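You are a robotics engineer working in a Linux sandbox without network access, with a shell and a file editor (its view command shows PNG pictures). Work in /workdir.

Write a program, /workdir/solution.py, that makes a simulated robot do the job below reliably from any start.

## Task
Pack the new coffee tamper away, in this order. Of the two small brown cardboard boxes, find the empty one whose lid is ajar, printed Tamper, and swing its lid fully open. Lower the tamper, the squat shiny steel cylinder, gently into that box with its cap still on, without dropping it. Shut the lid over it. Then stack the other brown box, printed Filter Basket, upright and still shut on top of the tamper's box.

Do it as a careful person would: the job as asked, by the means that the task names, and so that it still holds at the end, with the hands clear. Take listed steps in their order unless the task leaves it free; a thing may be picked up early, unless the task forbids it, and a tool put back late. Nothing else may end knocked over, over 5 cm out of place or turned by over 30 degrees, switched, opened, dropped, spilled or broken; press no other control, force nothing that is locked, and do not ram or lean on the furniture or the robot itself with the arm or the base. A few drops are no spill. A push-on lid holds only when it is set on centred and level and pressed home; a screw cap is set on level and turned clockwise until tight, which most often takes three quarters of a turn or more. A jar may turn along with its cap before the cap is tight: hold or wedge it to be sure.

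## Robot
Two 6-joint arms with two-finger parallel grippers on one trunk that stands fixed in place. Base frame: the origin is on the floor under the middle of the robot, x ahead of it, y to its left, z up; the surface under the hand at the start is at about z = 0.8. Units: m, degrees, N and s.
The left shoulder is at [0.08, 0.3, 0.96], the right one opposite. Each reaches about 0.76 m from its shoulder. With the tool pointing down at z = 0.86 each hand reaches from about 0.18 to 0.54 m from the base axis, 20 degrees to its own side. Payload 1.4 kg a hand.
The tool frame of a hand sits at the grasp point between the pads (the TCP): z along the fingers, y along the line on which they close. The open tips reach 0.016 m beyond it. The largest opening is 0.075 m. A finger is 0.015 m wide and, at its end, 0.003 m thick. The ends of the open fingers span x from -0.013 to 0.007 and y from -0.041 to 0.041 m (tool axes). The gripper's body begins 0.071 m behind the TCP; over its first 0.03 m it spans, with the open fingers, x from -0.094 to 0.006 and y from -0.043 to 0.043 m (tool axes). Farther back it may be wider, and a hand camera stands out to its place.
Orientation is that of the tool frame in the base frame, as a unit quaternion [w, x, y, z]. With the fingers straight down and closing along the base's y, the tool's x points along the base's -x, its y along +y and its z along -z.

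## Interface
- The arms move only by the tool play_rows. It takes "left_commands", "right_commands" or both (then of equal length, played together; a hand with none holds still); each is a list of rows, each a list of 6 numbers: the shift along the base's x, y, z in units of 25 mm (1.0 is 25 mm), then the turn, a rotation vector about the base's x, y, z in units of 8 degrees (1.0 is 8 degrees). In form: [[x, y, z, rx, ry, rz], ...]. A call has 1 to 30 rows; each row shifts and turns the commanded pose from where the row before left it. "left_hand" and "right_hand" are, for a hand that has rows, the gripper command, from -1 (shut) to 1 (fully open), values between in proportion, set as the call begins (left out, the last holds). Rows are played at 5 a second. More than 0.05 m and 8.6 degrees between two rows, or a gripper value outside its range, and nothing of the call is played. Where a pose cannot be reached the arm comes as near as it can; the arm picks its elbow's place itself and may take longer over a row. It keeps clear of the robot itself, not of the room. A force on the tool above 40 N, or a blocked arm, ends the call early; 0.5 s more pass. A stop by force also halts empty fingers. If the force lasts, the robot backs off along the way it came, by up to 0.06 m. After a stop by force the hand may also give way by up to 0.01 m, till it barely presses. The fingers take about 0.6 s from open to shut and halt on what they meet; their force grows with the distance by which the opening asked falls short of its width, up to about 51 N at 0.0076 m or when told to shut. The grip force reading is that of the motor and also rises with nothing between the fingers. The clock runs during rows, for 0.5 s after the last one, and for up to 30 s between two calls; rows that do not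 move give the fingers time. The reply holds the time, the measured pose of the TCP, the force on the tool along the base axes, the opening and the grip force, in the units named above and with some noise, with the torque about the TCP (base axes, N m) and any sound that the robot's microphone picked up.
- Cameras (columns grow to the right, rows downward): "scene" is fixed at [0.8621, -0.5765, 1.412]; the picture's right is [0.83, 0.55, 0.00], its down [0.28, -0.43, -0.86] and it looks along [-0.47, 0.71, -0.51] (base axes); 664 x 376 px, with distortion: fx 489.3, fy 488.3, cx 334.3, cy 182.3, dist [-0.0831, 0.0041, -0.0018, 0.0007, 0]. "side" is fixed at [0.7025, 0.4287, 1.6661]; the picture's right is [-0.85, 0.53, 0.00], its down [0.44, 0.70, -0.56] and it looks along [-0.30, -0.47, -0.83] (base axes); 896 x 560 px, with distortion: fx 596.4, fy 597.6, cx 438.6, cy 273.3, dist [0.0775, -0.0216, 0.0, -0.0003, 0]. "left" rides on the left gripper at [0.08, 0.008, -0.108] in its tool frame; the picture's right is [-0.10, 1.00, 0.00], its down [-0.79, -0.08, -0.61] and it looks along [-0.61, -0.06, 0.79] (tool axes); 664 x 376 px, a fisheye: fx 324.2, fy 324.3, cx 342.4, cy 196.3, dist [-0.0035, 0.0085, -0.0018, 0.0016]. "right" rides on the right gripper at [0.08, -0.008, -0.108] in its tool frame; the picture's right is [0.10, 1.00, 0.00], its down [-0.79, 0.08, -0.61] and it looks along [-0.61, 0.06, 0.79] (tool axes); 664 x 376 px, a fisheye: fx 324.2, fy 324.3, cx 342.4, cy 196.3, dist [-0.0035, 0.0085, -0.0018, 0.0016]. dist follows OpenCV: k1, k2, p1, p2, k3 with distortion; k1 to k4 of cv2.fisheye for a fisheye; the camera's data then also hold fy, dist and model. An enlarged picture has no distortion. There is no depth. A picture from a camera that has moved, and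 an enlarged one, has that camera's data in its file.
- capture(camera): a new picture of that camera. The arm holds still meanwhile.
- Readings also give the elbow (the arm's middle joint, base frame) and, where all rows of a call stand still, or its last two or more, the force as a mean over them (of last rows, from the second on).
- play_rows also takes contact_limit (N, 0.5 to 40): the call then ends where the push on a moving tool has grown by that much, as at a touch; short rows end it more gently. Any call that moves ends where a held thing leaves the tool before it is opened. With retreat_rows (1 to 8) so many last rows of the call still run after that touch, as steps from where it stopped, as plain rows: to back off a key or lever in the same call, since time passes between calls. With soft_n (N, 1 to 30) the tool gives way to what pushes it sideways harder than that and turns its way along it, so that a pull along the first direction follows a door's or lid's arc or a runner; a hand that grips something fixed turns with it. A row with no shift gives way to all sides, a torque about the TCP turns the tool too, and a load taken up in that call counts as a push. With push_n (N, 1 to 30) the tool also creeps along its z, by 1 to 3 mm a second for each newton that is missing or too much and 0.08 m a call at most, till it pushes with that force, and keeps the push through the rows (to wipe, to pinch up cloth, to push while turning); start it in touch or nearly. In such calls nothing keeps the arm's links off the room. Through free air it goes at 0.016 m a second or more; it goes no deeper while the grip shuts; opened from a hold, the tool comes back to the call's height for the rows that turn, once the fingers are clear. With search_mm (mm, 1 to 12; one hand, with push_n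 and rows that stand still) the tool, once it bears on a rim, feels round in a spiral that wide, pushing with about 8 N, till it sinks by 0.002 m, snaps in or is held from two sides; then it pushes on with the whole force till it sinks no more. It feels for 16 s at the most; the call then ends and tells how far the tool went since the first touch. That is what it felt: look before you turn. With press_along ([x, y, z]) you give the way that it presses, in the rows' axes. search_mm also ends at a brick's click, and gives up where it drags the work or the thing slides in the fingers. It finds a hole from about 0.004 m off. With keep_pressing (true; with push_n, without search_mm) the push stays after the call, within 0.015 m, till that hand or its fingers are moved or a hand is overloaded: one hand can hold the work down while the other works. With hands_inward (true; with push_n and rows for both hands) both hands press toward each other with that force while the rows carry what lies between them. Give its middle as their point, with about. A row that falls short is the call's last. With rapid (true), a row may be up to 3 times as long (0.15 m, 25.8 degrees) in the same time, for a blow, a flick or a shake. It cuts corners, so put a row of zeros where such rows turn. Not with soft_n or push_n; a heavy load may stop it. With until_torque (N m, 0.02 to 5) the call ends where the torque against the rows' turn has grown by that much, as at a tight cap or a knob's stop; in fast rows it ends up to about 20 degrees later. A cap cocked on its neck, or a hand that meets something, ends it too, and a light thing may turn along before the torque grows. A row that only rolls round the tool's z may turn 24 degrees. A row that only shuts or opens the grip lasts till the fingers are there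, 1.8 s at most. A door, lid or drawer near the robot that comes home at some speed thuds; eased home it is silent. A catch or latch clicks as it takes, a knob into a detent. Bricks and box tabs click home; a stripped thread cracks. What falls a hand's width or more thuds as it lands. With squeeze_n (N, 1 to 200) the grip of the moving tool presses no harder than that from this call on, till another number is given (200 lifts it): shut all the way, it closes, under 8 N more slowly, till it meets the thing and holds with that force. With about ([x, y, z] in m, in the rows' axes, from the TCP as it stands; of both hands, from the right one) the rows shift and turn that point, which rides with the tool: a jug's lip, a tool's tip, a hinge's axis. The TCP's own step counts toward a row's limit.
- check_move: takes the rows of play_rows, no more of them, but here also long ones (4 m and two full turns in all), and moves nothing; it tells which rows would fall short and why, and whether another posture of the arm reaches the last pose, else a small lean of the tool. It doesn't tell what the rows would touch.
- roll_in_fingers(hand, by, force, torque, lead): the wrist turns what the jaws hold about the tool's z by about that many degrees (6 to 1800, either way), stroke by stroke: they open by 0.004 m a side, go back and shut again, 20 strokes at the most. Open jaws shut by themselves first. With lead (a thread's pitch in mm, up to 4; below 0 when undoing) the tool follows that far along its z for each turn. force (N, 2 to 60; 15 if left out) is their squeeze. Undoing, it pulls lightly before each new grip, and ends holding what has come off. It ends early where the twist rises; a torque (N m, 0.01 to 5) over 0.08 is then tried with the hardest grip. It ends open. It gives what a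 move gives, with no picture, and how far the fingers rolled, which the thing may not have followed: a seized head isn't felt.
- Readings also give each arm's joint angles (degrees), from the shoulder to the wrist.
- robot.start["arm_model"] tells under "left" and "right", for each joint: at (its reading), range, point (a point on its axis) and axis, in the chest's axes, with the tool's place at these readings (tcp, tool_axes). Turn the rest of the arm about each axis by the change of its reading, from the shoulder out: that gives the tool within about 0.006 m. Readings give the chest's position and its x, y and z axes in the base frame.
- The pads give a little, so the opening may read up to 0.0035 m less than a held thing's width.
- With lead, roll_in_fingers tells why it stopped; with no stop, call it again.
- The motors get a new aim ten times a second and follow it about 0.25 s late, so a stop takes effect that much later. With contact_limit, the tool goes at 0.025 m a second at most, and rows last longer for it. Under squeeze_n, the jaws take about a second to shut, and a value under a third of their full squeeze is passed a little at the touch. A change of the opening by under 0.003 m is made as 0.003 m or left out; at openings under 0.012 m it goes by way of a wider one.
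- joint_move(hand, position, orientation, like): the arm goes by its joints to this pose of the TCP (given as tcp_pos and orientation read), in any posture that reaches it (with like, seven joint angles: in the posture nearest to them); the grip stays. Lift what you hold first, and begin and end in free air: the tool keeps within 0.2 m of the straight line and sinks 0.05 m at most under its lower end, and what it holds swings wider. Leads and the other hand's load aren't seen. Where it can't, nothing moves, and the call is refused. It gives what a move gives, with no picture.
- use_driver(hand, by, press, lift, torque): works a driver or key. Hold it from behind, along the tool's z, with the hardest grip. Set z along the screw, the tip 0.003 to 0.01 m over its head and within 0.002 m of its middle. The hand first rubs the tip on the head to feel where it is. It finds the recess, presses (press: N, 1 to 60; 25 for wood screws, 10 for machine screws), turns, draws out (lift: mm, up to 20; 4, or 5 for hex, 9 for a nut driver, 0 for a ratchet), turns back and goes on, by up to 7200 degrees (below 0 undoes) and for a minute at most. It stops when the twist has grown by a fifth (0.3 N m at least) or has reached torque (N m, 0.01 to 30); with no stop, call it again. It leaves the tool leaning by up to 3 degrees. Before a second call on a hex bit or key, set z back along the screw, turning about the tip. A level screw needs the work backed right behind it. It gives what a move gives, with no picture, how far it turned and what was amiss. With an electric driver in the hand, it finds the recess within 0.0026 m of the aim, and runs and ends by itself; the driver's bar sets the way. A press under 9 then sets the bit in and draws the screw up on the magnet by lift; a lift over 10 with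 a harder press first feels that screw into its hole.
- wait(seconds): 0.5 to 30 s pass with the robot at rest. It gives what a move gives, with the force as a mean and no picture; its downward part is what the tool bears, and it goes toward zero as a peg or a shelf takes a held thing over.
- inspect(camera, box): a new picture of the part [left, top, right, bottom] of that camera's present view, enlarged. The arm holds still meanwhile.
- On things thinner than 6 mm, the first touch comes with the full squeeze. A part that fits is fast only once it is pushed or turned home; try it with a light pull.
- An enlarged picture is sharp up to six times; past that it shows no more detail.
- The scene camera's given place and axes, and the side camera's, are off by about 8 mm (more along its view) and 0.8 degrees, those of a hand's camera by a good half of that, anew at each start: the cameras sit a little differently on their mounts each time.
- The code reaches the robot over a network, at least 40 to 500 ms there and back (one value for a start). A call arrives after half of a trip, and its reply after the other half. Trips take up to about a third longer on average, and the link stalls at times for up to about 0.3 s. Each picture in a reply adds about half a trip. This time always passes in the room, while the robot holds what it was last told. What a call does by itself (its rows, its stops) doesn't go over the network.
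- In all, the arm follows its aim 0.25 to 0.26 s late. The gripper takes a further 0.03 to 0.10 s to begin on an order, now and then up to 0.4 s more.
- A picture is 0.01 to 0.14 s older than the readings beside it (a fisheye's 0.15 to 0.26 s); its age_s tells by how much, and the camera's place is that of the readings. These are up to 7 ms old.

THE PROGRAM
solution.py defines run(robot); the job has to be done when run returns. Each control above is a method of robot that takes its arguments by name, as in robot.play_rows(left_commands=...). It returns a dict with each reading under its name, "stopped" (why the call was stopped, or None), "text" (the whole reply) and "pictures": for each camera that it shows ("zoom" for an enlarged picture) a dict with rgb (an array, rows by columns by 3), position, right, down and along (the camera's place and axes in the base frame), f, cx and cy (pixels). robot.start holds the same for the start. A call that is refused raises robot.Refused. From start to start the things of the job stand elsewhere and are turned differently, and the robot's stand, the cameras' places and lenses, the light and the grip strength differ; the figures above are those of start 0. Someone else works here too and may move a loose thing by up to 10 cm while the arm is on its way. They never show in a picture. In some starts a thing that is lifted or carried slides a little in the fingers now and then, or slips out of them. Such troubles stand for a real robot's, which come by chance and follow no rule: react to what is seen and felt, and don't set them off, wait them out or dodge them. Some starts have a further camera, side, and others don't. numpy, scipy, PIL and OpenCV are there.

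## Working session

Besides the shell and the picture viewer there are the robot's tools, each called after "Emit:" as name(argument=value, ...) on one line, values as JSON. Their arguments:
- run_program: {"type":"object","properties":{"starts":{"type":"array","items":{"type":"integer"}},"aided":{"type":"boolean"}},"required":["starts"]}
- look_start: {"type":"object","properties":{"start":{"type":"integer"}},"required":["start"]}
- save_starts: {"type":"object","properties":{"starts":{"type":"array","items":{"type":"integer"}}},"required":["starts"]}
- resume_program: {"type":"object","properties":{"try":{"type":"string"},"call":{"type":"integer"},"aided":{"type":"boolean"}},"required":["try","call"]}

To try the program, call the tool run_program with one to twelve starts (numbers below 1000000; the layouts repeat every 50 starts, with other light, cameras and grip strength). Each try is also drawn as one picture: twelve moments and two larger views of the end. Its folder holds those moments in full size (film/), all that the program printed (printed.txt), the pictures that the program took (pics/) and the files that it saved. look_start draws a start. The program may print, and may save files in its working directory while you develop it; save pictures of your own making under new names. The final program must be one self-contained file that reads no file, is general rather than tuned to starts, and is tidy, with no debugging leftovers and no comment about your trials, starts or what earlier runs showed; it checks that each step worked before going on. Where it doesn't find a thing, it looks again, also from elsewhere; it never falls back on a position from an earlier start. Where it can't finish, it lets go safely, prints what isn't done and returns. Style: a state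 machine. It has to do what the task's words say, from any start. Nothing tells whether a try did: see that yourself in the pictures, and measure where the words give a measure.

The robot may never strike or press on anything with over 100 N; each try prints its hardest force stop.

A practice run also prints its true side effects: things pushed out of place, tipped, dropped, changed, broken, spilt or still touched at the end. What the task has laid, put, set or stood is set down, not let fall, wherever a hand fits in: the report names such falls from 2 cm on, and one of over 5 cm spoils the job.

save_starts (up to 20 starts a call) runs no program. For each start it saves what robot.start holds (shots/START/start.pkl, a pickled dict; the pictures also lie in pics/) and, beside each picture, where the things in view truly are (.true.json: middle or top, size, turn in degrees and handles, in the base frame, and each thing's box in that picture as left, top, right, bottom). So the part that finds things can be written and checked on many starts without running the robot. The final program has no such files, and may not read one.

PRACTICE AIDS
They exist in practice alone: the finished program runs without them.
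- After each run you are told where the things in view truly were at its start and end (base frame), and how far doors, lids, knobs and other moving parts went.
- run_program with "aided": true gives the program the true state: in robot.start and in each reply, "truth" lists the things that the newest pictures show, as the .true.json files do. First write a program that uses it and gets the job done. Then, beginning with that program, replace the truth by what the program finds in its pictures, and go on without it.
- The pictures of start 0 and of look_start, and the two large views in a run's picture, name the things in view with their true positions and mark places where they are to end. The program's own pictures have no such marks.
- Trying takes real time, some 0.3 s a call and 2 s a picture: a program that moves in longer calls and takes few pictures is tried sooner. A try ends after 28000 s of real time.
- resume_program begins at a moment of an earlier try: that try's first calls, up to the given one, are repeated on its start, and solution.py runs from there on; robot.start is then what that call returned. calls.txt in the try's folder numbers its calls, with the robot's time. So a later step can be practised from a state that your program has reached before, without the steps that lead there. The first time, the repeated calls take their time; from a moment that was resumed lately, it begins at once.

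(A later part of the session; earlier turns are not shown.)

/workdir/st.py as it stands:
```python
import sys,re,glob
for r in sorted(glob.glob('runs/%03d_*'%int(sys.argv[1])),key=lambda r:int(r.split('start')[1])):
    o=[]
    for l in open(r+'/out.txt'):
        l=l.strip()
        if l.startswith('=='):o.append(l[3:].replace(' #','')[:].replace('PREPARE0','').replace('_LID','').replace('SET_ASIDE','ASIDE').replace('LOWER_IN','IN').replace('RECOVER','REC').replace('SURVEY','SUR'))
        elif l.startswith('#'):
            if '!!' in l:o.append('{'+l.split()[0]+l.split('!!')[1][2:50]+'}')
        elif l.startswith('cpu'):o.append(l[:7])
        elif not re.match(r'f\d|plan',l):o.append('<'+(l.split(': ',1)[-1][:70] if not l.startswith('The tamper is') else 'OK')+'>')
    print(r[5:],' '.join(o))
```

```bash
cd /workdir && cat src/vision.py
```

```text
# ---------------------------------------------------------------- pictures

BINS = 12
STEP, DARKER, RIDGE = range(3)      # kinds of edge: any step, one to darker along the normal, a light line
LID_SHUT, LID_RAISED, LID_AJAR, LID_OPEN = np.radians([3, 30, 45, 144])


class View:
    """A picture with its camera model and a mask of what the robot hides in it."""

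    def __init__(self, pic, mount=None):
        self.rgb = pic["rgb"]
        self.h, self.w = self.rgb.shape[:2]
        self.R = Rot.from_matrix(np.array([pic["right"], pic["down"], pic["along"]]).T).as_matrix()
        self.p = np.array(pic["position"], float)
        if mount is not None:
            self.p = self.p + self.R @ mount[:3]
            self.R = self.R @ rotvec(mount[3:])
        self.f = np.array([pic["f"], pic.get("fy", pic["f"])])
        self.c = np.array([pic["cx"], pic["cy"]])
        self.fisheye = pic.get("model") == "fisheye"
        self.k = np.r_[pic.get("dist", []), np.zeros(5)][:5]
        self.blocked = np.zeros((self.h, self.w), np.uint8)

    def pixels(self, P):
        C = (P - self.p) @ self.R
        k = self.k
        if self.fisheye:
            r = np.hypot(C[..., 0], C[..., 1]) + 1e-12
            t = np.arctan2(r, C[..., 2])
            t2 = t * t
            s = t * (1 + t2 * (k[0] + t2 * (k[1] + t2 * (k[2] + t2 * k[3])))) / r
            xy = C[..., :2] * s[..., None]
        else:
            z = np.maximum(C[..., 2], 1e-3)
            x, y = C[..., 0] / z, C[..., 1] / z
            r2 = np.minimum(x * x + y * y, 1.5)
            s = 1 + r2 * (k[0] + r2 * (k[1] + r2 * k[4]))
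            xy = np.stack([x * s + 2 * k[2] * x * y + k[3] * (r2 + 2 * x * x),
                           y * s + k[2] * (r2 + 2 * y * y) + 2 * k[3] * x * y], -1)
        return xy * self.f + self.c

    def scale(self, point):
        """Pixels per metre at this point."""
        d = point - self.p
        return self.f[0] / (np.linalg.norm(d) if self.fisheye else max(d @ self.R[:, 2], 0.02))

    def normals(self, P, T):
        uv = self.pixels(P)
        t = self.pixels(P + 1e-4 * T) - uv
        t /= np.linalg.norm(t, axis=-1, keepdims=True) + 1e-12
        return uv, np.stack([-t[..., 1], t[..., 0]], -1)

    def block(self, points, margin=3):
        """Marks the hull of these points as hidden."""
        if ((points - self.p) @ self.R[:, 2]).min() > 0.01:
            hull = cv2.convexHull(np.clip(self.pixels(points), -4000, 4000).round().astype(np.int32))
            cv2.fillConvexPoly(self.blocked, hull, 1)
            cv2.polylines(self.blocked, [hull], True, 1, 2 * margin + 1)

    def without(self, screens, margin=3):
        """A copy in which the hull of each set of points is hidden too."""
        view = copy.copy(self)
        view.blocked = self.blocked.copy()
        for points in screens:
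            view.block(points, margin)
        return view

    def shows(self, uv):
        u, v = uv[..., 0], uv[..., 1]
        inside = (u > 3) & (u < self.w - 4) & (v > 3) & (v < self.h - 4)
        free = self.blocked[np.clip(v, 0, self.h - 1).astype(int), np.clip(u, 0, self.w - 1).astype(int)] == 0
        return inside & free

    def sample(self, image, P):
        """The image's values at these points, and which of the points are in sight."""
        uv = self.pixels(P)
        u, v = (np.clip(uv[..., i], 0, size - 1).round().astype(int) for i, size in enumerate((self.w, self.h)))
        return image[v, u], self.shows(uv)

    @cached_property
    def features(self):
        return features(self.rgb, 0.9)

    @cached_property
    def hues(self):
        """Green and blue against red, measured from the table top's own hue."""
        im = cv2.GaussianBlur(self.rgb.astype(np.float32), (0, 0), 1.3) + 3
        hue = im[..., 1:] / im[..., :1]
        found, shown = self.sample(hue, GRID[WORK_AREA])
        found = found[shown] if shown.sum() > 50 else hue.reshape(-1, 2)
        wood = np.median(found[found[:, 0] <= np.median(found[:, 0])], 0)
        return ((hue / wood - 1) * (0.5, 0.22)).transpose(2, 0, 1)

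    @cached_property
    def bare(self):
        green, blue = self.hues
        return (abs(green - 0.43 * blue) < 0.05) & (blue < 0.19)

    @cached_property
    def cardboard(self):
        green, blue = self.hues
        return (green - 0.43 * blue > 0.045) & (green - 0.7 * blue > 0.03) & (blue < 0.38)


def features(rgb, blur):
    """Lightness and two hues, as logarithms so that shade hardly changes their steps."""
    im = cv2.GaussianBlur(rgb.astype(np.float32), (0, 0), blur)
    r, g, b = im[..., 0], im[..., 1], im[..., 2]
    return np.dstack([np.log(0.4 * r + 0.5 * g + 0.1 * b + 14),
                      2.2 * np.log((g + 10) / (r + 18)),
                      0.8 * np.log((b + 25) / (g + 25))])


def lookup(image, uv):
    uv = uv.astype(np.float32)
    flat = uv.reshape(-1, uv.shape[-2], 2)
    out = cv2.remap(image, flat[..., 0], flat[..., 1], cv2.INTER_LINEAR, borderMode=cv2.BORDER_REPLICATE)
    return out.reshape(uv.shape[:-1] + image.shape[2:])


def find_edges(feat, uv, n, reach, kind):
    """Offset along each normal to the likeliest edge of its kind, and that edge's strength."""
    s = np.arange(-reach - 2.5, reach + 2.51, 0.5)
    t = np.stack([-n[:, 1], n[:, 0]], 1)
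    line = uv[:, None] + s[None, :, None] * n[:, None]
    profile = sum(lookup(feat, line + k * t[:, None]) for k in (-3, -1.5, 0, 1.5, 3)) / 5
    step = (profile[:, 6:-2] - profile[:, 2:-6]) / 2
    light = profile[..., 0]
    ridge = np.maximum(light[:, 4:-4] - (light[:, :-8] + light[:, 8:]) / 2, 0) * 0.7
    g = np.linalg.norm(step, axis=2)
    g = np.where((kind == RIDGE)[:, None], ridge, g)
    g = np.where((kind == DARKER)[:, None] & (step[..., 0] > 0), 0, g)
    s = s[5:-5]
    a, b, c = g[:, :-2], g[:, 1:-1], g[:, 2:]
    merit = np.where((b >= a) & (b > c), np.sqrt(b) * np.exp(-0.7 * (s / reach) ** 2), 0)
    i, j = np.arange(len(uv)), merit.argmax(1)
    a, b, c, found = a[i, j], b[i, j], c[i, j], merit[i, j] > 0
    offset = s[j] + 0.25 * (a - c) / np.minimum(a - 2 * b + c, -1e-9)
    return np.where(found, offset, 0), np.where(found, b, 0)


class EdgeMaps:
    """How near an edge of each direction is, around a point of a view and at several widths."""

    def __init__(self, view, point, radius, pixel=0.001):
        scale = view.scale(point)
        self.zoom = min(1.0, 1 / (pixel * scale))
        self.per_metre = scale * self.zoom
        centre = view.pixels(point)
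        size = np.array([view.w, view.h])
        self.corner = np.clip(centre - radius * scale, 0, size - 16).astype(int)
        end = np.clip(centre + radius * scale, self.corner + 16, size).astype(int)
        crop = np.s_[self.corner[1]:end[1], self.corner[0]:end[0]]
        rgb = cv2.resize(view.rgb[crop], None, fx=self.zoom, fy=self.zoom, interpolation=cv2.INTER_AREA)
        free = cv2.resize(1 - view.blocked[crop], rgb.shape[1::-1], interpolation=cv2.INTER_NEAREST)
        feat = features(rgb, 0.7)
        gx, gy = cv2.Sobel(feat, -1, 1, 0) / 8, cv2.Sobel(feat, -1, 0, 1) / 8
        x, y = np.meshgrid(np.arange(-5, 6), np.arange(-5, 6))
        self.sharp = []
        for angle in np.arange(BINS) * np.pi / BINS:
            c, s = np.cos(angle), np.sin(angle)
            along = np.exp(-(x * c + y * s) ** 2 / 0.7 - (y * c - x * s) ** 2 / 14).astype(np.float32)
            across = np.linalg.norm(cv2.filter2D(gx * np.float32(c) + gy * np.float32(s), -1, along / along.sum()), axis=2)
            other = np.linalg.norm(gy * np.float32(c) - gx * np.float32(s), axis=2)
            e = np.maximum(across - 0.6 * cv2.GaussianBlur(other, (0, 0), 1.5) - 0.004, 0)
            self.sharp.append(e / (e + 0.03) * free)
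        self.free, self.levels = free, {}

    def level(self, width):
        if width not in self.levels:
            maps = [cv2.GaussianBlur(cv2.dilate(m, disc(width)), (0, 0), 0.5 + 0.6 * width) for m in self.sharp]
            maps = [m - 0.6 * cv2.blur(m, (8 * width + 13,) * 2) for m in maps]
            neutral = 0.12
            self.levels[width] = np.pad(np.where(self.free > 0, maps, neutral), ((0, 0), (1, 1), (1, 1)),
                                        constant_values=neutral).astype(np.float32)
        return self.levels[width]

    def score(self, uv, n, width):
        maps = self.level(width)
        bins = np.round(np.arctan2(n[..., 1], n[..., 0]) / np.pi * BINS).astype(int) % BINS
        at = (uv - self.corner + 0.5) * self.zoom + 1
        u = np.clip(at[..., 0], 0, maps.shape[2] - 1).astype(int)
        v = np.clip(at[..., 1], 0, maps.shape[1] - 1).astype(int)
        return maps[bins, v, u].mean(-1)


# ---------------------------------------------------------------- models of the things

def segment(a, b, step=0.004, trim=0.003):
    length = np.linalg.norm(b - a)
    trim = min(trim, length / 4)
    s = np.linspace(trim, length - trim, max(2, round(length / step)))
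    return a + s[:, None] * (b - a) / length, np.tile((b - a) / length, (len(s), 1))


def behind_panels(P, eye, panels):
    """Which of the points a rectangle (corner, side, side) hides from the eye."""
    hidden = np.zeros(len(P), bool)
    ray = unit(eye - P)
    for o, u, v, n in panels:
        gap, slope = (o - P) @ n, ray @ n
        along = gap / np.where(abs(slope) < 1e-6, 1e-6, slope)
        Q = P + along[:, None] * ray - o
        a, b = Q @ u / (u @ u), Q @ v / (v @ v)
        hidden |= (along > 0) & (abs(gap) > 0.0016) & (abs(a - 0.5) < 0.51) & (abs(b - 0.5) < 0.51)
    return hidden


def from_block(*beyond):
    """Signed distance from a block, given how far the points lie beyond its faces along each axis."""
    beyond = np.array(beyond)
    return np.linalg.norm(np.maximum(beyond, 0), axis=0) + np.minimum(beyond.max(0), 0)


def peaks(score, least, count):
    """Places on the table where a score over GRID is highest, best first."""
    score = np.where(WORK_AREA, score, -1).astype(np.float32)
    top = (score >= cv2.dilate(score, disc(9))) & (score > least)
    places = []
    for place in GRID[top][np.argsort(-score[top])]:
        if all(np.linalg.norm(place - other) > 0.045 for other in places):
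            places.append(place)
    return places[:count]


class Box:
    """A carton with a hinged lid. Origin under its middle; x away from the hinge, y along it."""

    WALL, FLAP = 0.001, 0.014
    trust = 0.55        # the least merit of a fit that is believed where the thing was expected

    def __init__(self, depth, width, height, shut=False):
        self.a, self.b, self.height, self.shut = depth / 2, width / 2, height, shut
        self.hinge = np.array([-self.a + 0.0005, 0, height + 0.001])
        self.lid_length = depth - 0.002
        self.yaws = np.radians(np.arange(0, 90 if shut else 360, 22.5))

    def seat(self, inside):
        """Where a thing stands in this box or on it."""
        return (0.002 if inside else self.height + 0.002) * UP

    def lid_edges(self, lid):
        """The middles of the lid's fold and of its flap's free edge."""
        fold = self.hinge + self.lid_length * np.array([np.cos(lid), 0, np.sin(lid)])
        return fold, fold + self.FLAP * np.array([np.sin(lid), 0, -np.cos(lid)])

    def panels(self, lid):
        """The four walls, the lid and its flap, each as corner, side, side and outward normal."""
        a, b = self.a, self.b
        foot = np.array([[a, -b, 0], [a, b, 0], [-a, b, 0], [-a, -b, 0]])
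        normals = np.array([[1.0, 0, 0], [0, 1, 0], [-1, 0, 0], [0, -1, 0]])
        top = (self.height + self.WALL * self.shut) * UP
        fold, edge = self.lid_edges(lid)
        side, slim = np.array([0, b, 0]), np.array([0, b - 0.002, 0])
        return [(foot[i], foot[(i + 1) % 4] - foot[i], top, normals[i]) for i in range(4)] + [
            (self.hinge - side, 2 * side, fold - self.hinge, unit(fold - edge)),
            (fold - slim, 2 * slim, edge - fold, unit(fold - self.hinge))]

    def outline(self, eye, lid):
        """Points on the edges, their directions and kinds, and which of them the eye sees."""
        panels, lines = self.panels(lid), []
        facing = [unit(eye - corner) @ normal > 0.03 for corner, _, _, normal in panels[:4]]
        for i, (p, along, top, normal) in enumerate(panels[:4]):
            inset = -self.WALL * normal * (facing[i] and not self.shut and i != 2)
            lines.append((p + top + inset, p + along + top + inset))
            if facing[i]:
                lines.append((p, p + along))
            if facing[i] or facing[i - 1]:
                lines.append((p, p + top))
        if not self.shut:
            (p, across, out, _), (q, slim, flap, _) = panels[4:]
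            lines += [(p, p + out), (p + across, p + across + out), (p + out, p + across + out),
                      (q + flap + 0.05 * slim, q + flap + 0.95 * slim),
                      (q, q + 0.8 * flap), (q + slim, q + slim + 0.8 * flap)]
        P, T = map(np.vstack, zip(*[segment(p, q) for p, q in lines]))
        return P, T, np.full(len(P), STEP), ~behind_panels(P, eye, panels[:4] if self.shut else panels)

    def likeness(self, view, pose):
        """The share of its outside that has the colour of cardboard, less that of its surroundings."""
        eye, panels = pose.local(view.p), self.panels(pose.lid)
        steps = block_points([0.1, 0.1, 0], [0.9, 0.9, 0], 5)[::5]
        P = np.vstack([corner + steps @ np.array([u, v, normal]) for i, (corner, u, v, normal) in enumerate(panels[:5])
                       if unit(eye - corner) @ normal > 0.1 or i == 4])
        inside, shown = view.sample(view.cardboard, pose.at(P[~behind_panels(P, eye, panels)]))
        angles = np.linspace(0, 2 * np.pi, 32, endpoint=False)
        ring = np.stack([np.cos(angles), np.sin(angles), 0 * angles], 1) * 0.06 + 0.035 * UP
        around, free = view.sample(view.cardboard, pose.at(ring[~behind_panels(ring, eye, panels)]))
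        return inside[shown].sum() / max(shown.sum(), 8) - 0.3 * around[free].sum() / max(free.sum(), 4)

    def distance(self, P, lid):
        x, y, z = P.T
        body = from_block(abs(x) - self.a, abs(y) - self.b, z - self.height - self.WALL)
        if self.shut:
            return body
        walls = np.maximum(body, -from_block(abs(x) - self.a + self.WALL, abs(y) - self.b + self.WALL, self.WALL - z))
        out = (P - self.hinge) @ [np.cos(lid), 0, np.sin(lid)]
        under = (P - self.hinge) @ [np.sin(lid), 0, -np.cos(lid)]
        return np.minimum.reduce([
            walls, from_block(abs(out - self.lid_length / 2) - self.lid_length / 2, abs(y) - self.b, abs(under)),
            from_block(abs(out - self.lid_length), abs(y) - self.b, abs(under - self.FLAP / 2) - self.FLAP / 2)])

    def hull(self, lid=0.0):
        edges = [edge + [0, y, 0] for edge in self.lid_edges(lid) for y in (-self.b, self.b)]
        return np.vstack([block_points([-self.a, -self.b, 0], [self.a, self.b, self.height])] + edges)

    def screens(self, lid):
        """Convex parts that hide what lies behind them."""
        if self.shut:
            return [self.hull()]
        return [np.array([corner, corner + u, corner + u + v, corner + v]) for corner, u, v, _ in self.panels(lid)]

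    @staticmethod
    def candidates(view):
        """Places where a box-sized patch of cardboard shows."""
        card, shown = (m.astype(np.float32) for m in view.sample(view.cardboard, GRID + 0.05 * UP))
        inner = disc(6).astype(np.float32)
        ring = (disc(17) - np.pad(disc(13), 4)).astype(np.float32)
        share = [cv2.filter2D(card * shown, -1, k) / np.maximum(cv2.filter2D(shown, -1, k), 0.6 * k.sum())
                 for k in (inner, ring)]
        return peaks(cv2.GaussianBlur(share[0] - share[1], (0, 0), 2), 0.3, 5)


class Tamper:
    """The tamper standing on its cap, narrow end up. Origin under its middle."""

    height, radius, neck, shoulder = 0.065, 0.029, 0.0245, 0.050
    yaws = [0.0]
    trust = 0.48
    RINGS = ((0.0245, 0.065, STEP), (0.0248, 0.051, DARKER), (0.0288, 0.024, RIDGE), (0.0283, 0.0005, STEP))

    def outline(self, eye, lid):
        heading, distance = np.arctan2(eye[1], eye[0]), max(np.hypot(eye[0], eye[1]), 0.03)
        parts = []
        for radius, z, kind in self.RINGS:
            whole = z == self.height and eye[2] > z + 0.01
            span = np.pi * 47 / 48 if whole else 0.92 * np.arccos(radius / distance)
            t = heading + np.linspace(-span, span, 48 if whole else 20)
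            P = np.stack([radius * np.cos(t), radius * np.sin(t), np.full(len(t), z)], 1)
            kind = STEP if kind == DARKER and eye[2] < z + 0.25 * distance else kind
            parts.append((P, np.stack([np.sin(t), -np.cos(t), 0 * t], 1), np.full(len(t), kind)))
        for radius, low, high in ((self.radius, 0.002, 0.045), (self.neck, 0.054, self.height)):
            for side in (-1, 1):
                t = heading + side * np.arccos(radius / distance)
                at = radius * np.array([np.cos(t), np.sin(t), 0])
                P, T = segment(at + low * UP, at + high * UP, trim=0.001)
                parts.append((P, T, np.full(len(P), STEP)))
        P, T, kind = (np.concatenate(x) for x in zip(*parts))
        return P, T, kind, np.ones(len(P), bool)

    def likeness(self, view, pose):
        """Its sides mirror the table; its top and shoulder do not."""
        eye = pose.local(view.p)
        t = np.arctan2(eye[1], eye[0]) + np.linspace(-0.9, 0.9, 25)
        P = np.stack([0.0268 * np.cos(t), 0.0268 * np.sin(t), np.full(len(t), 0.0485)], 1)
        if unit(eye - self.height * UP)[2] > 0.25:
            P = np.vstack([P, block_points([-0.014, -0.014, self.height], [0.014, 0.014, self.height], 5)[::5]])
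        bare, shown = view.sample(view.bare, pose.at(P))
        return (shown & ~bare).sum() / max(shown.sum(), 8)

    def distance(self, P, lid):
        r, z = np.hypot(P[:, 0], P[:, 1]), P[:, 2]
        return np.minimum(from_block(r - self.radius, z - self.shoulder), from_block(r - self.neck, z - self.height))

    def hull(self, lid=0.0):
        t = np.linspace(0, 2 * np.pi, 16, endpoint=False)
        rings = ((self.radius, 0), (self.radius, self.shoulder), (self.neck, self.height))
        return np.vstack([np.stack([r * np.cos(t), r * np.sin(t), np.full(16, z)], 1) for r, z in rings])

    def screens(self, lid):
        return [self.hull()]

    def candidates(self, view):
        """Places where its outline lies on edges and its top differs from the table."""
        maps = EdgeMaps(view, GRID[80, 120], 2.0, 0.0015)
        bare, shown = view.sample(view.bare, GRID + self.height * UP)
        top = cv2.filter2D((shown & ~bare).astype(np.float32), -1, disc(4) / disc(4).sum())
        likely, score = (top > 0.6) & WORK_AREA, np.zeros(top.shape)
        for i in range(0, len(GRID), 10):
            for j in range(0, GRID.shape[1], 10):
                tile = np.s_[i:i + 10, j:j + 10]
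                if likely[tile].any():
                    places = GRID[tile][likely[tile]]
                    uv, n, _, J = linearise(view, self, Pose(places.mean(0)))
                    moved = uv + np.tensordot(places - places.mean(0), J[:3], 1)
                    score[tile][likely[tile]] = maps.score(moved, n, 1)
        return peaks(score, 0.1, 6)


# ---------------------------------------------------------------- fitting models to pictures

class Pose:
    """Where a thing stands, how far its lid is open, and how well a picture bears that out."""

    def __init__(self, p, R=np.eye(3), lid=0.0):
        self.p, self.R, self.lid = np.array(p, float), R, lid
        self.support = self.lid_support = self.seen = self.merit = self.surprise = 0.0

    @property
    def yaw(self):
        return np.arctan2(self.R[1, 0], self.R[0, 0])

    @property
    def rank(self):
        """An open box has all the edges of a shut one and more, so a raised lid counts by how well it shows."""
        return self.merit + 0.5 * (self.lid_support - 0.5) * (self.lid > LID_RAISED)

    def at(self, local):
        return self.p + np.asarray(local) @ self.R.T

    def local(self, point):
        return (point - self.p) @ self.R

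    def tool(self, local):
        """A tool pose given in this thing's frame, in the base frame."""
        return self.at(local[0]), self.R @ local[1]

    @property
    def tilt(self):
        return math.acos(min(self.R[2, 2], 1.0))

    def upright(self):
        """Without the lean that an error in the camera's direction lends it."""
        return self.moved(np.r_[0, 0, 0, np.cross(self.R[:, 2], UP) / np.sinc(self.tilt / np.pi), 0])

    def standing(self):
        """Upright and at the table's height, however high the camera has placed it."""
        pose = self.upright()
        pose.p[2] = np.clip(pose.p[2], TABLE_Z, TABLE_Z + 0.004)
        return pose

    def moved(self, x):
        """Shifted by x[:3], turned about its top by x[3:6], the lid by x[6]."""
        pivot, turn = self.at([0, 0, 0.06]), rotvec(x[3:6])
        return Pose(pivot + turn @ (self.p - pivot) + x[:3], turn @ self.R, self.lid + x[6])


def linearise(view, model, pose):
    """The model's visible edge points in the picture, and how they move with the pose."""
    eye = pose.local(view.p)
    P, T, kind, visible = model.outline(eye, pose.lid)
    swung = model.outline(eye, pose.lid + 1e-4)[0]
    P, T, kind, swung = P[visible], T[visible], kind[visible], swung[visible]
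    world = pose.at(P)
    uv, n = view.normals(world, T @ pose.R.T)
    arm = world - pose.at([0, 0, 0.06])
    shifted = [world + 1e-4 * e for e in np.eye(3)] + [world + 1e-4 * np.cross(e, arm) for e in np.eye(3)]
    J = (view.pixels(np.array(shifted + [pose.at(swung)])) - uv) / 1e-4
    return uv, n, kind, J


def search(view, model, prior, sigma, maps):
    """The pose near the prior whose outline lies best on the picture's edges, by narrowing samples."""
    rng = np.random.default_rng(0)
    mean, cov = np.zeros(7), np.diag(sigma ** 2)
    first = int(np.clip(0.35 * sigma[:3].max() * maps.per_metre, 1, 5))
    for width in np.linspace(first, 0.6, 8).round().astype(int):
        uv, n, _, J = linearise(view, model, prior.moved(mean))
        x = rng.multivariate_normal(mean, cov, 2500 if width == first else 900)
        moved = uv + ((x - mean) @ J.reshape(7, -1)).reshape(len(x), -1, 2)
        merit = maps.score(moved, n, width) - 0.003 * ((x / sigma) ** 2).sum(1)
        best = x[np.argsort(-merit)[:25]]
        mean = best[:8].mean(0)
        cov = 0.7 * (best - mean).T @ (best - mean) / len(best) + 0.15 * cov + np.diag((0.03 * sigma) ** 2)
    return mean


def refine(view, model, prior, sigma, x):
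    """Least squares on the nearest edges, beginning at the prior moved by x."""
    per_mm = view.scale(prior.at([0, 0, 0.05])) / 1000
    for reach_mm in (2.5, 1.8, 1.2, 1.2):
        reach = max(reach_mm * per_mm, 1.0 + reach_mm / 2)
        uv, n, kind, J = linearise(view, model, prior.moved(x))
        shown = view.shows(uv)
        if shown.sum() < 12:
            return prior.moved(x)
        offset, strength = find_edges(view.features, uv[shown], n[shown], reach, kind[shown])
        A = (J[:, shown] * n[shown]).sum(2).T
        noise = max(0.5 * per_mm, 0.8)
        trust = strength ** 2 / (strength ** 2 + 0.03 ** 2) / noise ** 2
        dx = np.zeros(7)
        for _ in range(5):
            w = trust / (1 + ((offset - A @ dx) / (0.35 * reach)) ** 2)
            H = A.T @ (w[:, None] * A) + np.diag(sigma ** -2.0)
            dx = np.linalg.solve(H, A.T @ (w * offset) - x / sigma ** 2)
        x = x + dx
    pose = prior.moved(x)
    match = np.exp(-0.5 * ((offset - A @ dx) / (1.1 * noise)) ** 2) * trust * noise ** 2
    on_lid = abs(J[6, shown]).sum(1) > 0.01
    pose.support = float(match.mean())
    pose.lid_support = float((match[on_lid].sum() + 2) / (on_lid.sum() + 4))
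    pose.seen = float(shown.mean())
    pose.merit = pose.support * min(1.0, pose.seen / 0.3)
    pose.surprise = float(((x / sigma) ** 2).sum())
    return pose


def fit(view, model, prior, sigma, maps=None, tries=12):
    """The best fit near the prior; while that is doubtful, narrower searches begin at poses round it."""
    maps = maps or EdgeMaps(view, prior.at([0, 0, 0.05]), 0.1 + 3 * sigma[:3].max())
    fits = [refine(view, model, prior, sigma, x) for x in (search(view, model, prior, sigma, maps), np.zeros(7))]
    for x in np.random.default_rng(0).normal(size=(tries, 7)) * 0.8 * sigma:
        if max(pose.support for pose in fits) > model.trust + 0.14:
            break
        fits.append(refine(view, model, prior, sigma, x + search(view, model, prior.moved(x), sigma / 2, maps)))
    return max(fits, key=lambda pose: pose.merit - 0.01 * pose.surprise)


def recognise(view, model, place, yaws, lids):
    """The best fit near a place, at any of the yaws; further lids are tried only while it is doubtful."""
    sigma = slack(0.012, 0.008, 3 if view.fisheye else 1, 8, 6)
    maps, fits = EdgeMaps(view, place + 0.05 * UP, 0.14), []
    for lid in lids:
        for yaw in yaws:
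            fits.append(fit(view, model, Pose(place, about_z(yaw), lid), sigma, maps, 3 // len(yaws)))
            fits[-1].merit *= model.likeness(view, fits[-1]) * min(fits[-1].seen / 0.6, 1)
        best = max(fits, key=lambda pose: pose.rank)
        if not 0.3 < best.rank < 0.72:
            break
    return best


def slack(shift, height, tilt, yaw, lid):
    """How far a pose may be off: metres, metres, degrees, degrees, degrees."""
    return np.r_[shift, shift, height, np.radians([tilt, tilt, yaw, lid])] + 1e-5
```

```bash
cd /workdir && cat show.py | head -40; python3 st.py 19 | cut -c1-600; grep -n "==" runs/019_start3/out.txt | head -40
```

```text
import sys,re,glob
# show.py run [from to] : short log;  -v gives the moves too
k=sys.argv[1].split('.');r=glob.glob('runs/%03d_*%s'%(int(k[0]),'start'+k[1] if k[1:] else ''))[0];a=[x for x in sys.argv[2:] if x[0]!='-'];v='-v' in sys.argv;q='-q' in sys.argv
lo,hi=(int(a[0]),int(a[1])) if a else (0,1e9);n=0
for l in open(r+'/out.txt'):
    m=re.search(r'#(\d+)',l)
    if m:n=int(m.group(1))
    if not lo<=n<=hi:continue
    if l.startswith('    #') and not v and '!!' not in l:continue
    if q and re.match(r'  f\d',l):continue
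    l=re.sub(r'\s+',' ',l).replace(', ',' ').replace('[ ','[').replace(' ]',']').replace('tamper box','BOX').replace('basket box','BSK')
    l=re.sub(r'0\.(\d\d\d)\d\b',r'\1',l)
    print(l[:210])
019_start3  SUR6 OPEN12 <the tamper box isn't where it was last seen> REC25 SUR29 OPEN36 PICK60 ASIDE78 PICK87 IN102 <the tamper has met the rim> REC115 SUR118 IN122 <the tamper has met the rim> REC142 SUR145 IN149 <the tamper has met the rim> REC163 SUR166 IN170 <the tamper has met the rim> GIVE_UP185 <lower the tamper into it; shut its lid; stack the basket box on it.> ASIDE185 REC197 cpu 24 
019_start4  SUR6 OPEN13 PICK32 ASIDE53 PICK66 IN78 SHUT115 PICK136 STACK153 CHECK173 <OK> cpu 27 
019_start5  SUR6 OPEN15 PICK34 ASIDE50 PICK63 IN77 SHUT112 {#128'heard: thud']} PICK132 STACK146 <the box isn't under the hand> REC156 SUR160 STACK165 <the box isn't under the hand> REC171 SUR175 STACK178 <the box isn't under the hand> REC183 SUR187 STACK190 <the box isn't under the hand> REC196 SUR200 STACK203 <the box isn't under the hand> GIVE_UP209 <stack the basket box on it.> ASIDE209 REC220 cpu 40 
019_start6  SUR6 OPEN12 PICK30 ASIDE49 PICK64 IN74 SHUT99 {#117'heard: thud']} PICK121 STACK141 <the basket box isn't where it was last seen> REC167 SUR171 PICK176 STACK195 CHECK211 <OK> cpu 27 
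019_start7  SUR6 OPEN14 PICK32 ASIDE44 PICK58 IN68 SHUT94 {#110'heard: thud']} PICK114 STACK132 CHECK154 <OK> cpu 24 
019_start11  SUR6 OPEN12 <the tamper box isn't where it was last seen> REC36 SUR40 PICK49 ASIDE66 PICK80 IN93 <the tamper box isn't where it was last seen> REC96 SUR99 ASIDE110 PICK124 IN135 <the tamper box isn't where it was last seen> REC138 SUR141 ASIDE151 PICK165 IN177 <the tamper box isn't where it was last seen> REC180 SUR183 ASIDE193 PICK207 IN217 <the tamper box isn't where it was last seen> GIVE_UP220 <lower the tamper into it; shut its lid; stack the basket box on it.> ASIDE220 REC234 cpu 65 
019_start13  SUR6 OPEN12 PICK33 ASIDE43 PICK59 IN75 <the tamper has met the rim> REC92 SUR95 IN99 <the tamper has met the rim> REC131 SUR134 IN138 SHUT168 {#192'heard: thud']} <the lid is not shut> REC196 SUR200 PICK204 STACK229 CHECK246 <OK> cpu 23 
019_start45  SUR6 OPEN12 PICK35 ASIDE47 PICK63 IN74 <the tamper has met the rim> REC96 SUR99 IN103 <the tamper has met the rim> REC123 SUR126 IN130 <the tamper has met the rim> REC144 SUR147 IN151 <the tamper has met the rim> REC174 SUR177 IN181 SHUT208 PICK228 NUDGE231 PICK250 STACK269 <the box has moved> GIVE_UP272 <stack the basket box on it.> ASIDE272 REC280 cpu 26 
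1:== PREPARE #0
6:== SURVEY #6
14:== OPEN_LID #12
31:== RECOVER #25
36:== SURVEY #29
42:== OPEN_LID #36
69:== PICK #60
90:== SET_ASIDE #78
100:== PICK #87
117:== LOWER_IN #102
135:== RECOVER #115
139:== SURVEY #118
143:== LOWER_IN #122
169:== RECOVER #142
173:== SURVEY #145
177:== LOWER_IN #149
196:== RECOVER #163
200:== SURVEY #166
204:== LOWER_IN #170
224:== GIVE_UP #185
227:== SET_ASIDE #185
240:== RECOVER #197
```

```bash
cd /workdir && python3 show.py 19.3 87 142 -v | cut -c1-190; cat runs/019_start3/printed.txt | tail -20 | cut -c1-250; ls runs/019_start3 | grep -v fit_
```

```text
 f32 #87 fit tamper [470.6 -25.8 814.6] yaw 2.0 tilt [0.2 -4.] lid 0.0 m0.63 s0.63 l0.50 v0.88 ERR [-4.2 16. 14.4] y0.0 l0.0 
== PICK #87 
 plan ('right' 18 (0.054 -0.003 0.3) 31 'cost 0.5' None 'turn' 14) 
 #88 t146 r n19 [440 -048 977] lag [2.3 0.6 1.7] F [-6.2 -3.1 -2.2] op 074 0.0 | B[414 -213 834]/0 L150.0 [475 -46 840]/180 
 f33 #89 fit tamper [472.2 -26.6 804.] yaw 2.1 tilt [1.4 -4.5] lid 0.0 m0.69 s0.69 l0.50 v1.00 ERR [-1.4 14.7 3.8] y0.0 l0.0 
 #90 t150 r n15 [470 -038 893] lag [-1.6 1.2 -0.9] F [1.7 -0.1 2.0] op 074 0.1 | B[414 -213 834]/0 L150.0 [475 -46 840]/180 
 #91 t152 r n3 [470 -037 892] lag [-0.3 0.4 0.2] F [-2.0 -0.2 0.9] op 074 0.1 | B[414 -213 834]/0 L150.0 [475 -46 840]/180 
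 f34 #92 fit tamper [472.6 -33.2 804.] yaw 2.0 tilt [0.7 -4.5] lid -0.0 m0.74 s0.74 l0.50 v1.00 ERR [-1.7 8. 3.8] y0.0 l-0.0 
 #93 t153 r n2 [468 -042 887] lag [0.5 -0.7 4.9] F [6.1 3.6 0.6] op 074 0.0 | B[414 -213 834]/0 L150.0 [475 -46 840]/180 
 #94 t155 r n3 [469 -043 890] lag [-0.3 0.6 1.1] F [2.8 1.8 -0.8] op 074 0.0 | B[414 -213 834]/0 L150.0 [475 -46 840]/180 
 f35 #95 fit tamper [473.1 -33.5 805.6] yaw 2.0 tilt [0.6 -4.4] lid 0.0 m0.72 s0.72 l0.50 v1.00 ERR [-1.2 7.9 5.4] y0.0 l0.0 
 #96 t156 r n3 [470 -040 880] lag [-1.6 -1.4 -4.4] F [1.2 0.5 1.3] op 074 0.1 | B[414 -213 834]/0 L150.0 [475 -46 840]/180 
 #97 t158 r n3 [468 -041 877] lag [0.6 -0.5 -0.6] F [-2.6 -2.0 0.3] op 074 0.1 | B[414 -213 834]/0 L150.0 [475 -46 840]/180 
 f36 #98 fit tamper [471.3 -33. 804.5] yaw 1.9 tilt [0.4 -4.6] lid -0.0 m0.73 s0.73 l0.50 v1.00 ERR [-3.2 8.1 4.3] y0.0 l-0.0 
 #99 t159 r n3 [467 -041 875] lag [0.4 0.3 -0.2] F [0.7 0.2 1.4] op 074 0.0 | B[414 -213 834]/0 L150.0 [475 -46 840]/180 
 f37 #100 fit tamper [471.8 -33.3 804.6] yaw 1.9 tilt [0.3 -4.5] lid 0.0 m0.72 s0.72 l0.50 v1.00 ERR [-2.8 8. 4.4] y0.0 l0.0 
 #101 t162 r n7 [467 -0.042 875] lag [-0.8 -0.1 -0.3] F [0.5 -0.7 1.7] op 048 54.7 | B[414 -213 834]/0 L150.0 [475 -46 840]/180 
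 f38 #102 fit tamper [471.5 -33. 804.6] yaw 2.0 tilt [0.6 -4.3] lid 0.0 m0.72 s0.72 l0.50 v0.82 ERR [-2.9 8.5 4.4] y0.0 l0.0 
== LOWER_IN #102 
 #103 t168 r n24 [478 -248 966] lag [-0.3 -0.9 1.5] F [6.3 1.1 -4.3] op 048 54.5 | B[414 -213 834]/0 L150.0 [479 -246 931]/177 
 f39 #104 fit tamper [480.8 -242.5 894.5] yaw 27.1 tilt [-0.1 -0.4] lid 0.0 m0.69 s0.69 l0.50 v0.83 ERR [1.7 3.1 3.5] y0.0 l0.0 
 f40 #104 fit BOX [421.8 -202.1 805.3] yaw 12.9 tilt [-2.8 -3.6] lid 150.2 m0.71 s0.71 l0.70 v0.92 ERR [4.8 7.1 5.1] y-0.1 l0.2 
 #105 t171 r n10 [412 -218 965] lag [-0.4 0.7 -2.2] F [8.7 0.7 -1.9] op 048 54.6 | B[414 -213 834]/0 L150.0 [415 -218 929]/179 
 #106 t173 r n3 [412 -217 0.959] lag [0.2 0.3 -2.9] F [-0.9 -0.2 -2.7] op 048 54.8 | B[414 -213 834]/0 L150.0 [415 -218 924]/178 
 #107 t174 r n3 [411 -217 953] lag [0.3 -0.5 2.9] F [-1.4 -0.5 -3.3] op 048 55.1 | B[414 -213 834]/0 L150.0 [415 -218 919]/179 
 #108 t175 r n3 [412 -216 954] lag [-1. -0.2 1.2] F [-2.2 -1.6 -6.2] op 048 54.6 | B[414 -213 834]/0 L150.0 [415 -217 919]/179 
 f41 #109 fit tamper [417.6 -207.7 883.7] yaw 26.5 tilt [-2.2 -3.] lid 0.0 m0.67 s0.67 l0.50 v0.84 ERR [0.3 6.1 4.6] y0.0 l0.0 
 f42 #109 fit BOX [416.7 -198.2 806.1] yaw 13.7 tilt [-1.7 -3.8] lid 150.6 m0.75 s0.75 l0.79 v0.74 ERR [0.9 10.8 5.9] y0.7 l0.6 
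 #110 t177 r n2 [410 -213 952] lag [-0. -0.1 -1.3] F [2.4 -0.6 -3.7] op 048 54.5 | B[414 -213 834]/0 L150.0 [413 -214 918]/179 
 f43 #111 fit tamper [415. -203.1 882.3] yaw 27.4 tilt [-2. -3.6] lid 0.0 m0.66 s0.66 l0.50 v0.83 ERR [-0.1 7.1 4.1] y0.0 l0.0 
 f44 #111 fit BOX [416. -197.9 805.4] yaw 14.2 tilt [-1. -3.5] lid 150.9 m0.73 s0.73 l0.74 v0.71 ERR [0.9 11.4 5.3] y1.2 l0.9 
 #112 t180 r n7 [410 -208 944] lag [1.8 0.7 1.] F [-3.7 -1.4 -6.1] op 048 54.9 | B[414 -213 834]/0 L150.0 [413 -209 909]/179 
 #113 t181 r n6 [413 -207 0.942] lag [-1.2 -0.7 -3.9] F [1.4 -1.4 -1.1] op 048 54.5 | B[414 -213 834]/0 L150.0 [416 -208 907]/180 
 #114 t184 r n9 [413 -208 0.941] lag [-1. 0.4 -14.9] F [1.1 -0.2 7.4] op 048 55.6 | B[414 -213 834]/0 L150.0 [416 -208 907]/179 
 #115 t186 r n7 [411 -209 943] lag [1.8 0.9 -2.2] F [-3.6 -1.0 -6.4] op 048 55.0 | B[414 -213 834]/0 L150.0 [414 -208 908]/179 
LOWER_IN: the tamper has met the rim 
== RECOVER #115 
 #116 t189 r n12 [411 -209 986] lag [0.1 0.1 4.4] F [-4.3 -0.1 -6.5] op 048 55.6 | B[414 -213 834]/0 L150.0 [414 -209 951]/179 
 #117 t193 r n15 [415 -390 987] lag [-3.8 0.9 -1.7] F [1.9 0.9 -3.3] op 048 55.0 | B[414 -213 834]/0 L150.0 [417 -384 952]/179 
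 f45 #118 fit tamper [423.9 -383.4 917.2] yaw -0.2 tilt [-3.3 -3.2] lid 0.0 m0.67 s0.67 l0.50 v0.82 ERR [3.5 -2.7 5.] y-0.0 l0.0 
== SURVEY #118 
 f46 #120 rec BOX [404.3 -216.5 806.2] yaw 12.8 tilt [0.6 0.3] lid 150.3 m0.69 s0.77 l0.84 v1.00 ERR [-9. -3.2 6.2] y-1.2 l0.3 
 f47 #121 rec BSK [713.7 165.3 801.8] yaw 80.3 tilt [0.4 0.1] lid 0.0 m0.78 s0.83 l0.50 v1.00 ERR [-7.9 -4.6 1.8] y0.3 l0.0 
 plan ('right' 18 (0.054 -0.003 0.3) 31 'cost 0.2' None 'turn' 14) 
== LOWER_IN #122 
 #123 t198 r n12 [469 -263 967] lag [1.1 -0.6 0.2] F [4.2 -0.3 -3.3] op 048 54.9 | B[414 -213 834]/0 L150.0 [469 -263 933]/176 
 f48 #124 fit tamper [471.4 -258. 895.9] yaw 26.1 tilt [0.3 0.1] lid 0.0 m0.68 s0.68 l0.50 v0.85 ERR [2.7 5.1 2.9] y0.0 l0.0 
 f49 #124 fit BOX [422.9 -199.3 802.3] yaw 11.0 tilt [-2.7 -3.8] lid 151.5 m0.72 s0.72 l0.68 v0.85 ERR [6.1 9.7 2.1] y-3.0 l1.5 
 #125 t201 r n10 [412 -213 956] lag [0.3 -1.2 3.6] F [4.4 1.2 -4.2] op 048 54.4 | B[414 -213 834]/0 L150.0 [415 -214 921]/179 
 #126 t203 r n3 [412 -214 954] lag [0.6 0.1 -1.] F [-0.8 0.1 -4.5] op 048 55.7 | B[414 -213 834]/0 L150.0 [415 -215 920]/179 
 #127 t204 r n3 [412 -214 951] lag [0.6 0.3 1.9] F [-2.0 0.9 -5.3] op 048 55.0 | B[414 -213 834]/0 L150.0 [415 -216 916]/179 
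 #128 t205 r n3 [413 -214 952] lag [-0.8 -0.1 0.3] F [4.4 0.2 -4.6] op 048 54.9 | B[414 -213 834]/0 L150.0 [416 -215 916]/179 
 f50 #129 fit tamper [418. -206.3 881.3] yaw 24.9 tilt [-1.8 -2.4] lid 0.0 m0.68 s0.68 l0.50 v0.83 ERR [0.1 6.1 5.3] y0.0 l0.0 
 f51 #129 fit BOX [417.1 -197.9 805.6] yaw 14.0 tilt [-1.3 -3.7] lid 151.4 m0.75 s0.75 l0.75 v0.72 ERR [1.8 11.2 5.4] y0.0 l1.4 
 #130 t207 r n2 [409 -212 951] lag [2.2 -0.2 -0.] F [-5.7 0.4 -5.8] op 048 55.2 | B[414 -213 834]/0 L150.0 [411 -211 916]/179 
 #131 t208 r n3 [413 -212 952] lag [-2.2 -0.2 -0.9] F [-2.5 -0.7 -6.4] op 048 54.2 | B[414 -213 834]/0 L150.0 [415 -211 917]/179 
 #132 t209 r n3 [411 -213 951] lag [0.3 0.6 -0.4] F [-2.4 0.3 -4.6] op 048 55.4 | B[414 -213 834]/0 L150.0 [413 -211 917]/179 
 f52 #133 fit tamper [414.7 -202.8 881.2] yaw 27.7 tilt [-1.1 -3.9] lid 0.0 m0.65 s0.65 l0.50 v0.84 ERR [0.6 4.1 4.1] y0.0 l0.0 
 f53 #133 fit BOX [416.4 -200.1 804.9] yaw 14.0 tilt [-0.8 -3.5] lid 151.3 m0.75 s0.75 l0.78 v0.69 ERR [1.5 9.3 4.8] y0.0 l1.3 
 #134 t211 r n3 [412 -213 951] lag [-0.2 -0.8 -1.1] F [0.5 0.3 -4.5] op 048 55.1 | B[414 -213 834]/0 L150.0 [414 -212 917]/179 
 #135 t212 r n3 [410 -215 950] lag [1.8 0.5 0.2] F [-2.8 0.5 -5.9] op 048 54.7 | B[414 -213 834]/0 L150.0 [412 -213 915]/179 
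 #136 t214 r n3 [414 -213 950] lag [-2.6 -1.1 0.2] F [0.2 0.3 -3.9] op 048 54.6 | B[414 -213 834]/0 L150.0 [417 -212 915]/179 
 #137 t215 r n3 [412 -214 949] lag [0.7 0.6 0.3] F [-0.6 0.0 -4.6] op 048 55.4 | B[414 -213 834]/0 L150.0 [414 -213 915]/179 
 f54 #138 fit tamper [415.4 -203.9 879.2] yaw 27.2 tilt [-0.8 -3.9] lid 0.0 m0.65 s0.65 l0.50 v0.84 ERR [0.6 4.9 4.1] y0.0 l0.0 
 f55 #138 fit BOX [416.2 -200.1 805.] yaw 14.1 tilt [-0.7 -3.3] lid 151.4 m0.74 s0.74 l0.76 v0.72 ERR [1.5 9.5 4.9] y0.1 l1.4 
 #139 t218 r n6 [412 -211 946] lag [0.4 1. -1.5] F [-2.6 -1.4 -3.9] op 048 54.8 | B[414 -213 834]/0 L150.0 [415 -211 912]/179 
 #140 t219 r n6 [417 -209 941] lag [-4.1 -0.7 -4.] F [-0.9 -0.8 -1.5] op 048 55.1 | B[416 -213 835]/3 L150.0 [420 -210 907]/179 
 #141 t222 r n9 [431 -206 936] lag [-18. -3.2 -10.5] F [4.2 0.1 2.4] op 048 54.8 | B[427 -210 843]/20 L150.0 [436 -206 902]/176 
 #142 t224 r n7 [0.435 -206 938] lag [-3.9 -0.8 -1.8] F [-4.4 -0.3 -5.0] op 048 55.2 | B[427 -210 843]/20 L150.0 [438 -205 904]/179 
LOWER_IN: the tamper has met the rim 
== RECOVER #142 
calls.txt
film
film.png
fits.pkl
log.pkl
out.txt
pics
printed.txt
solution.py
```

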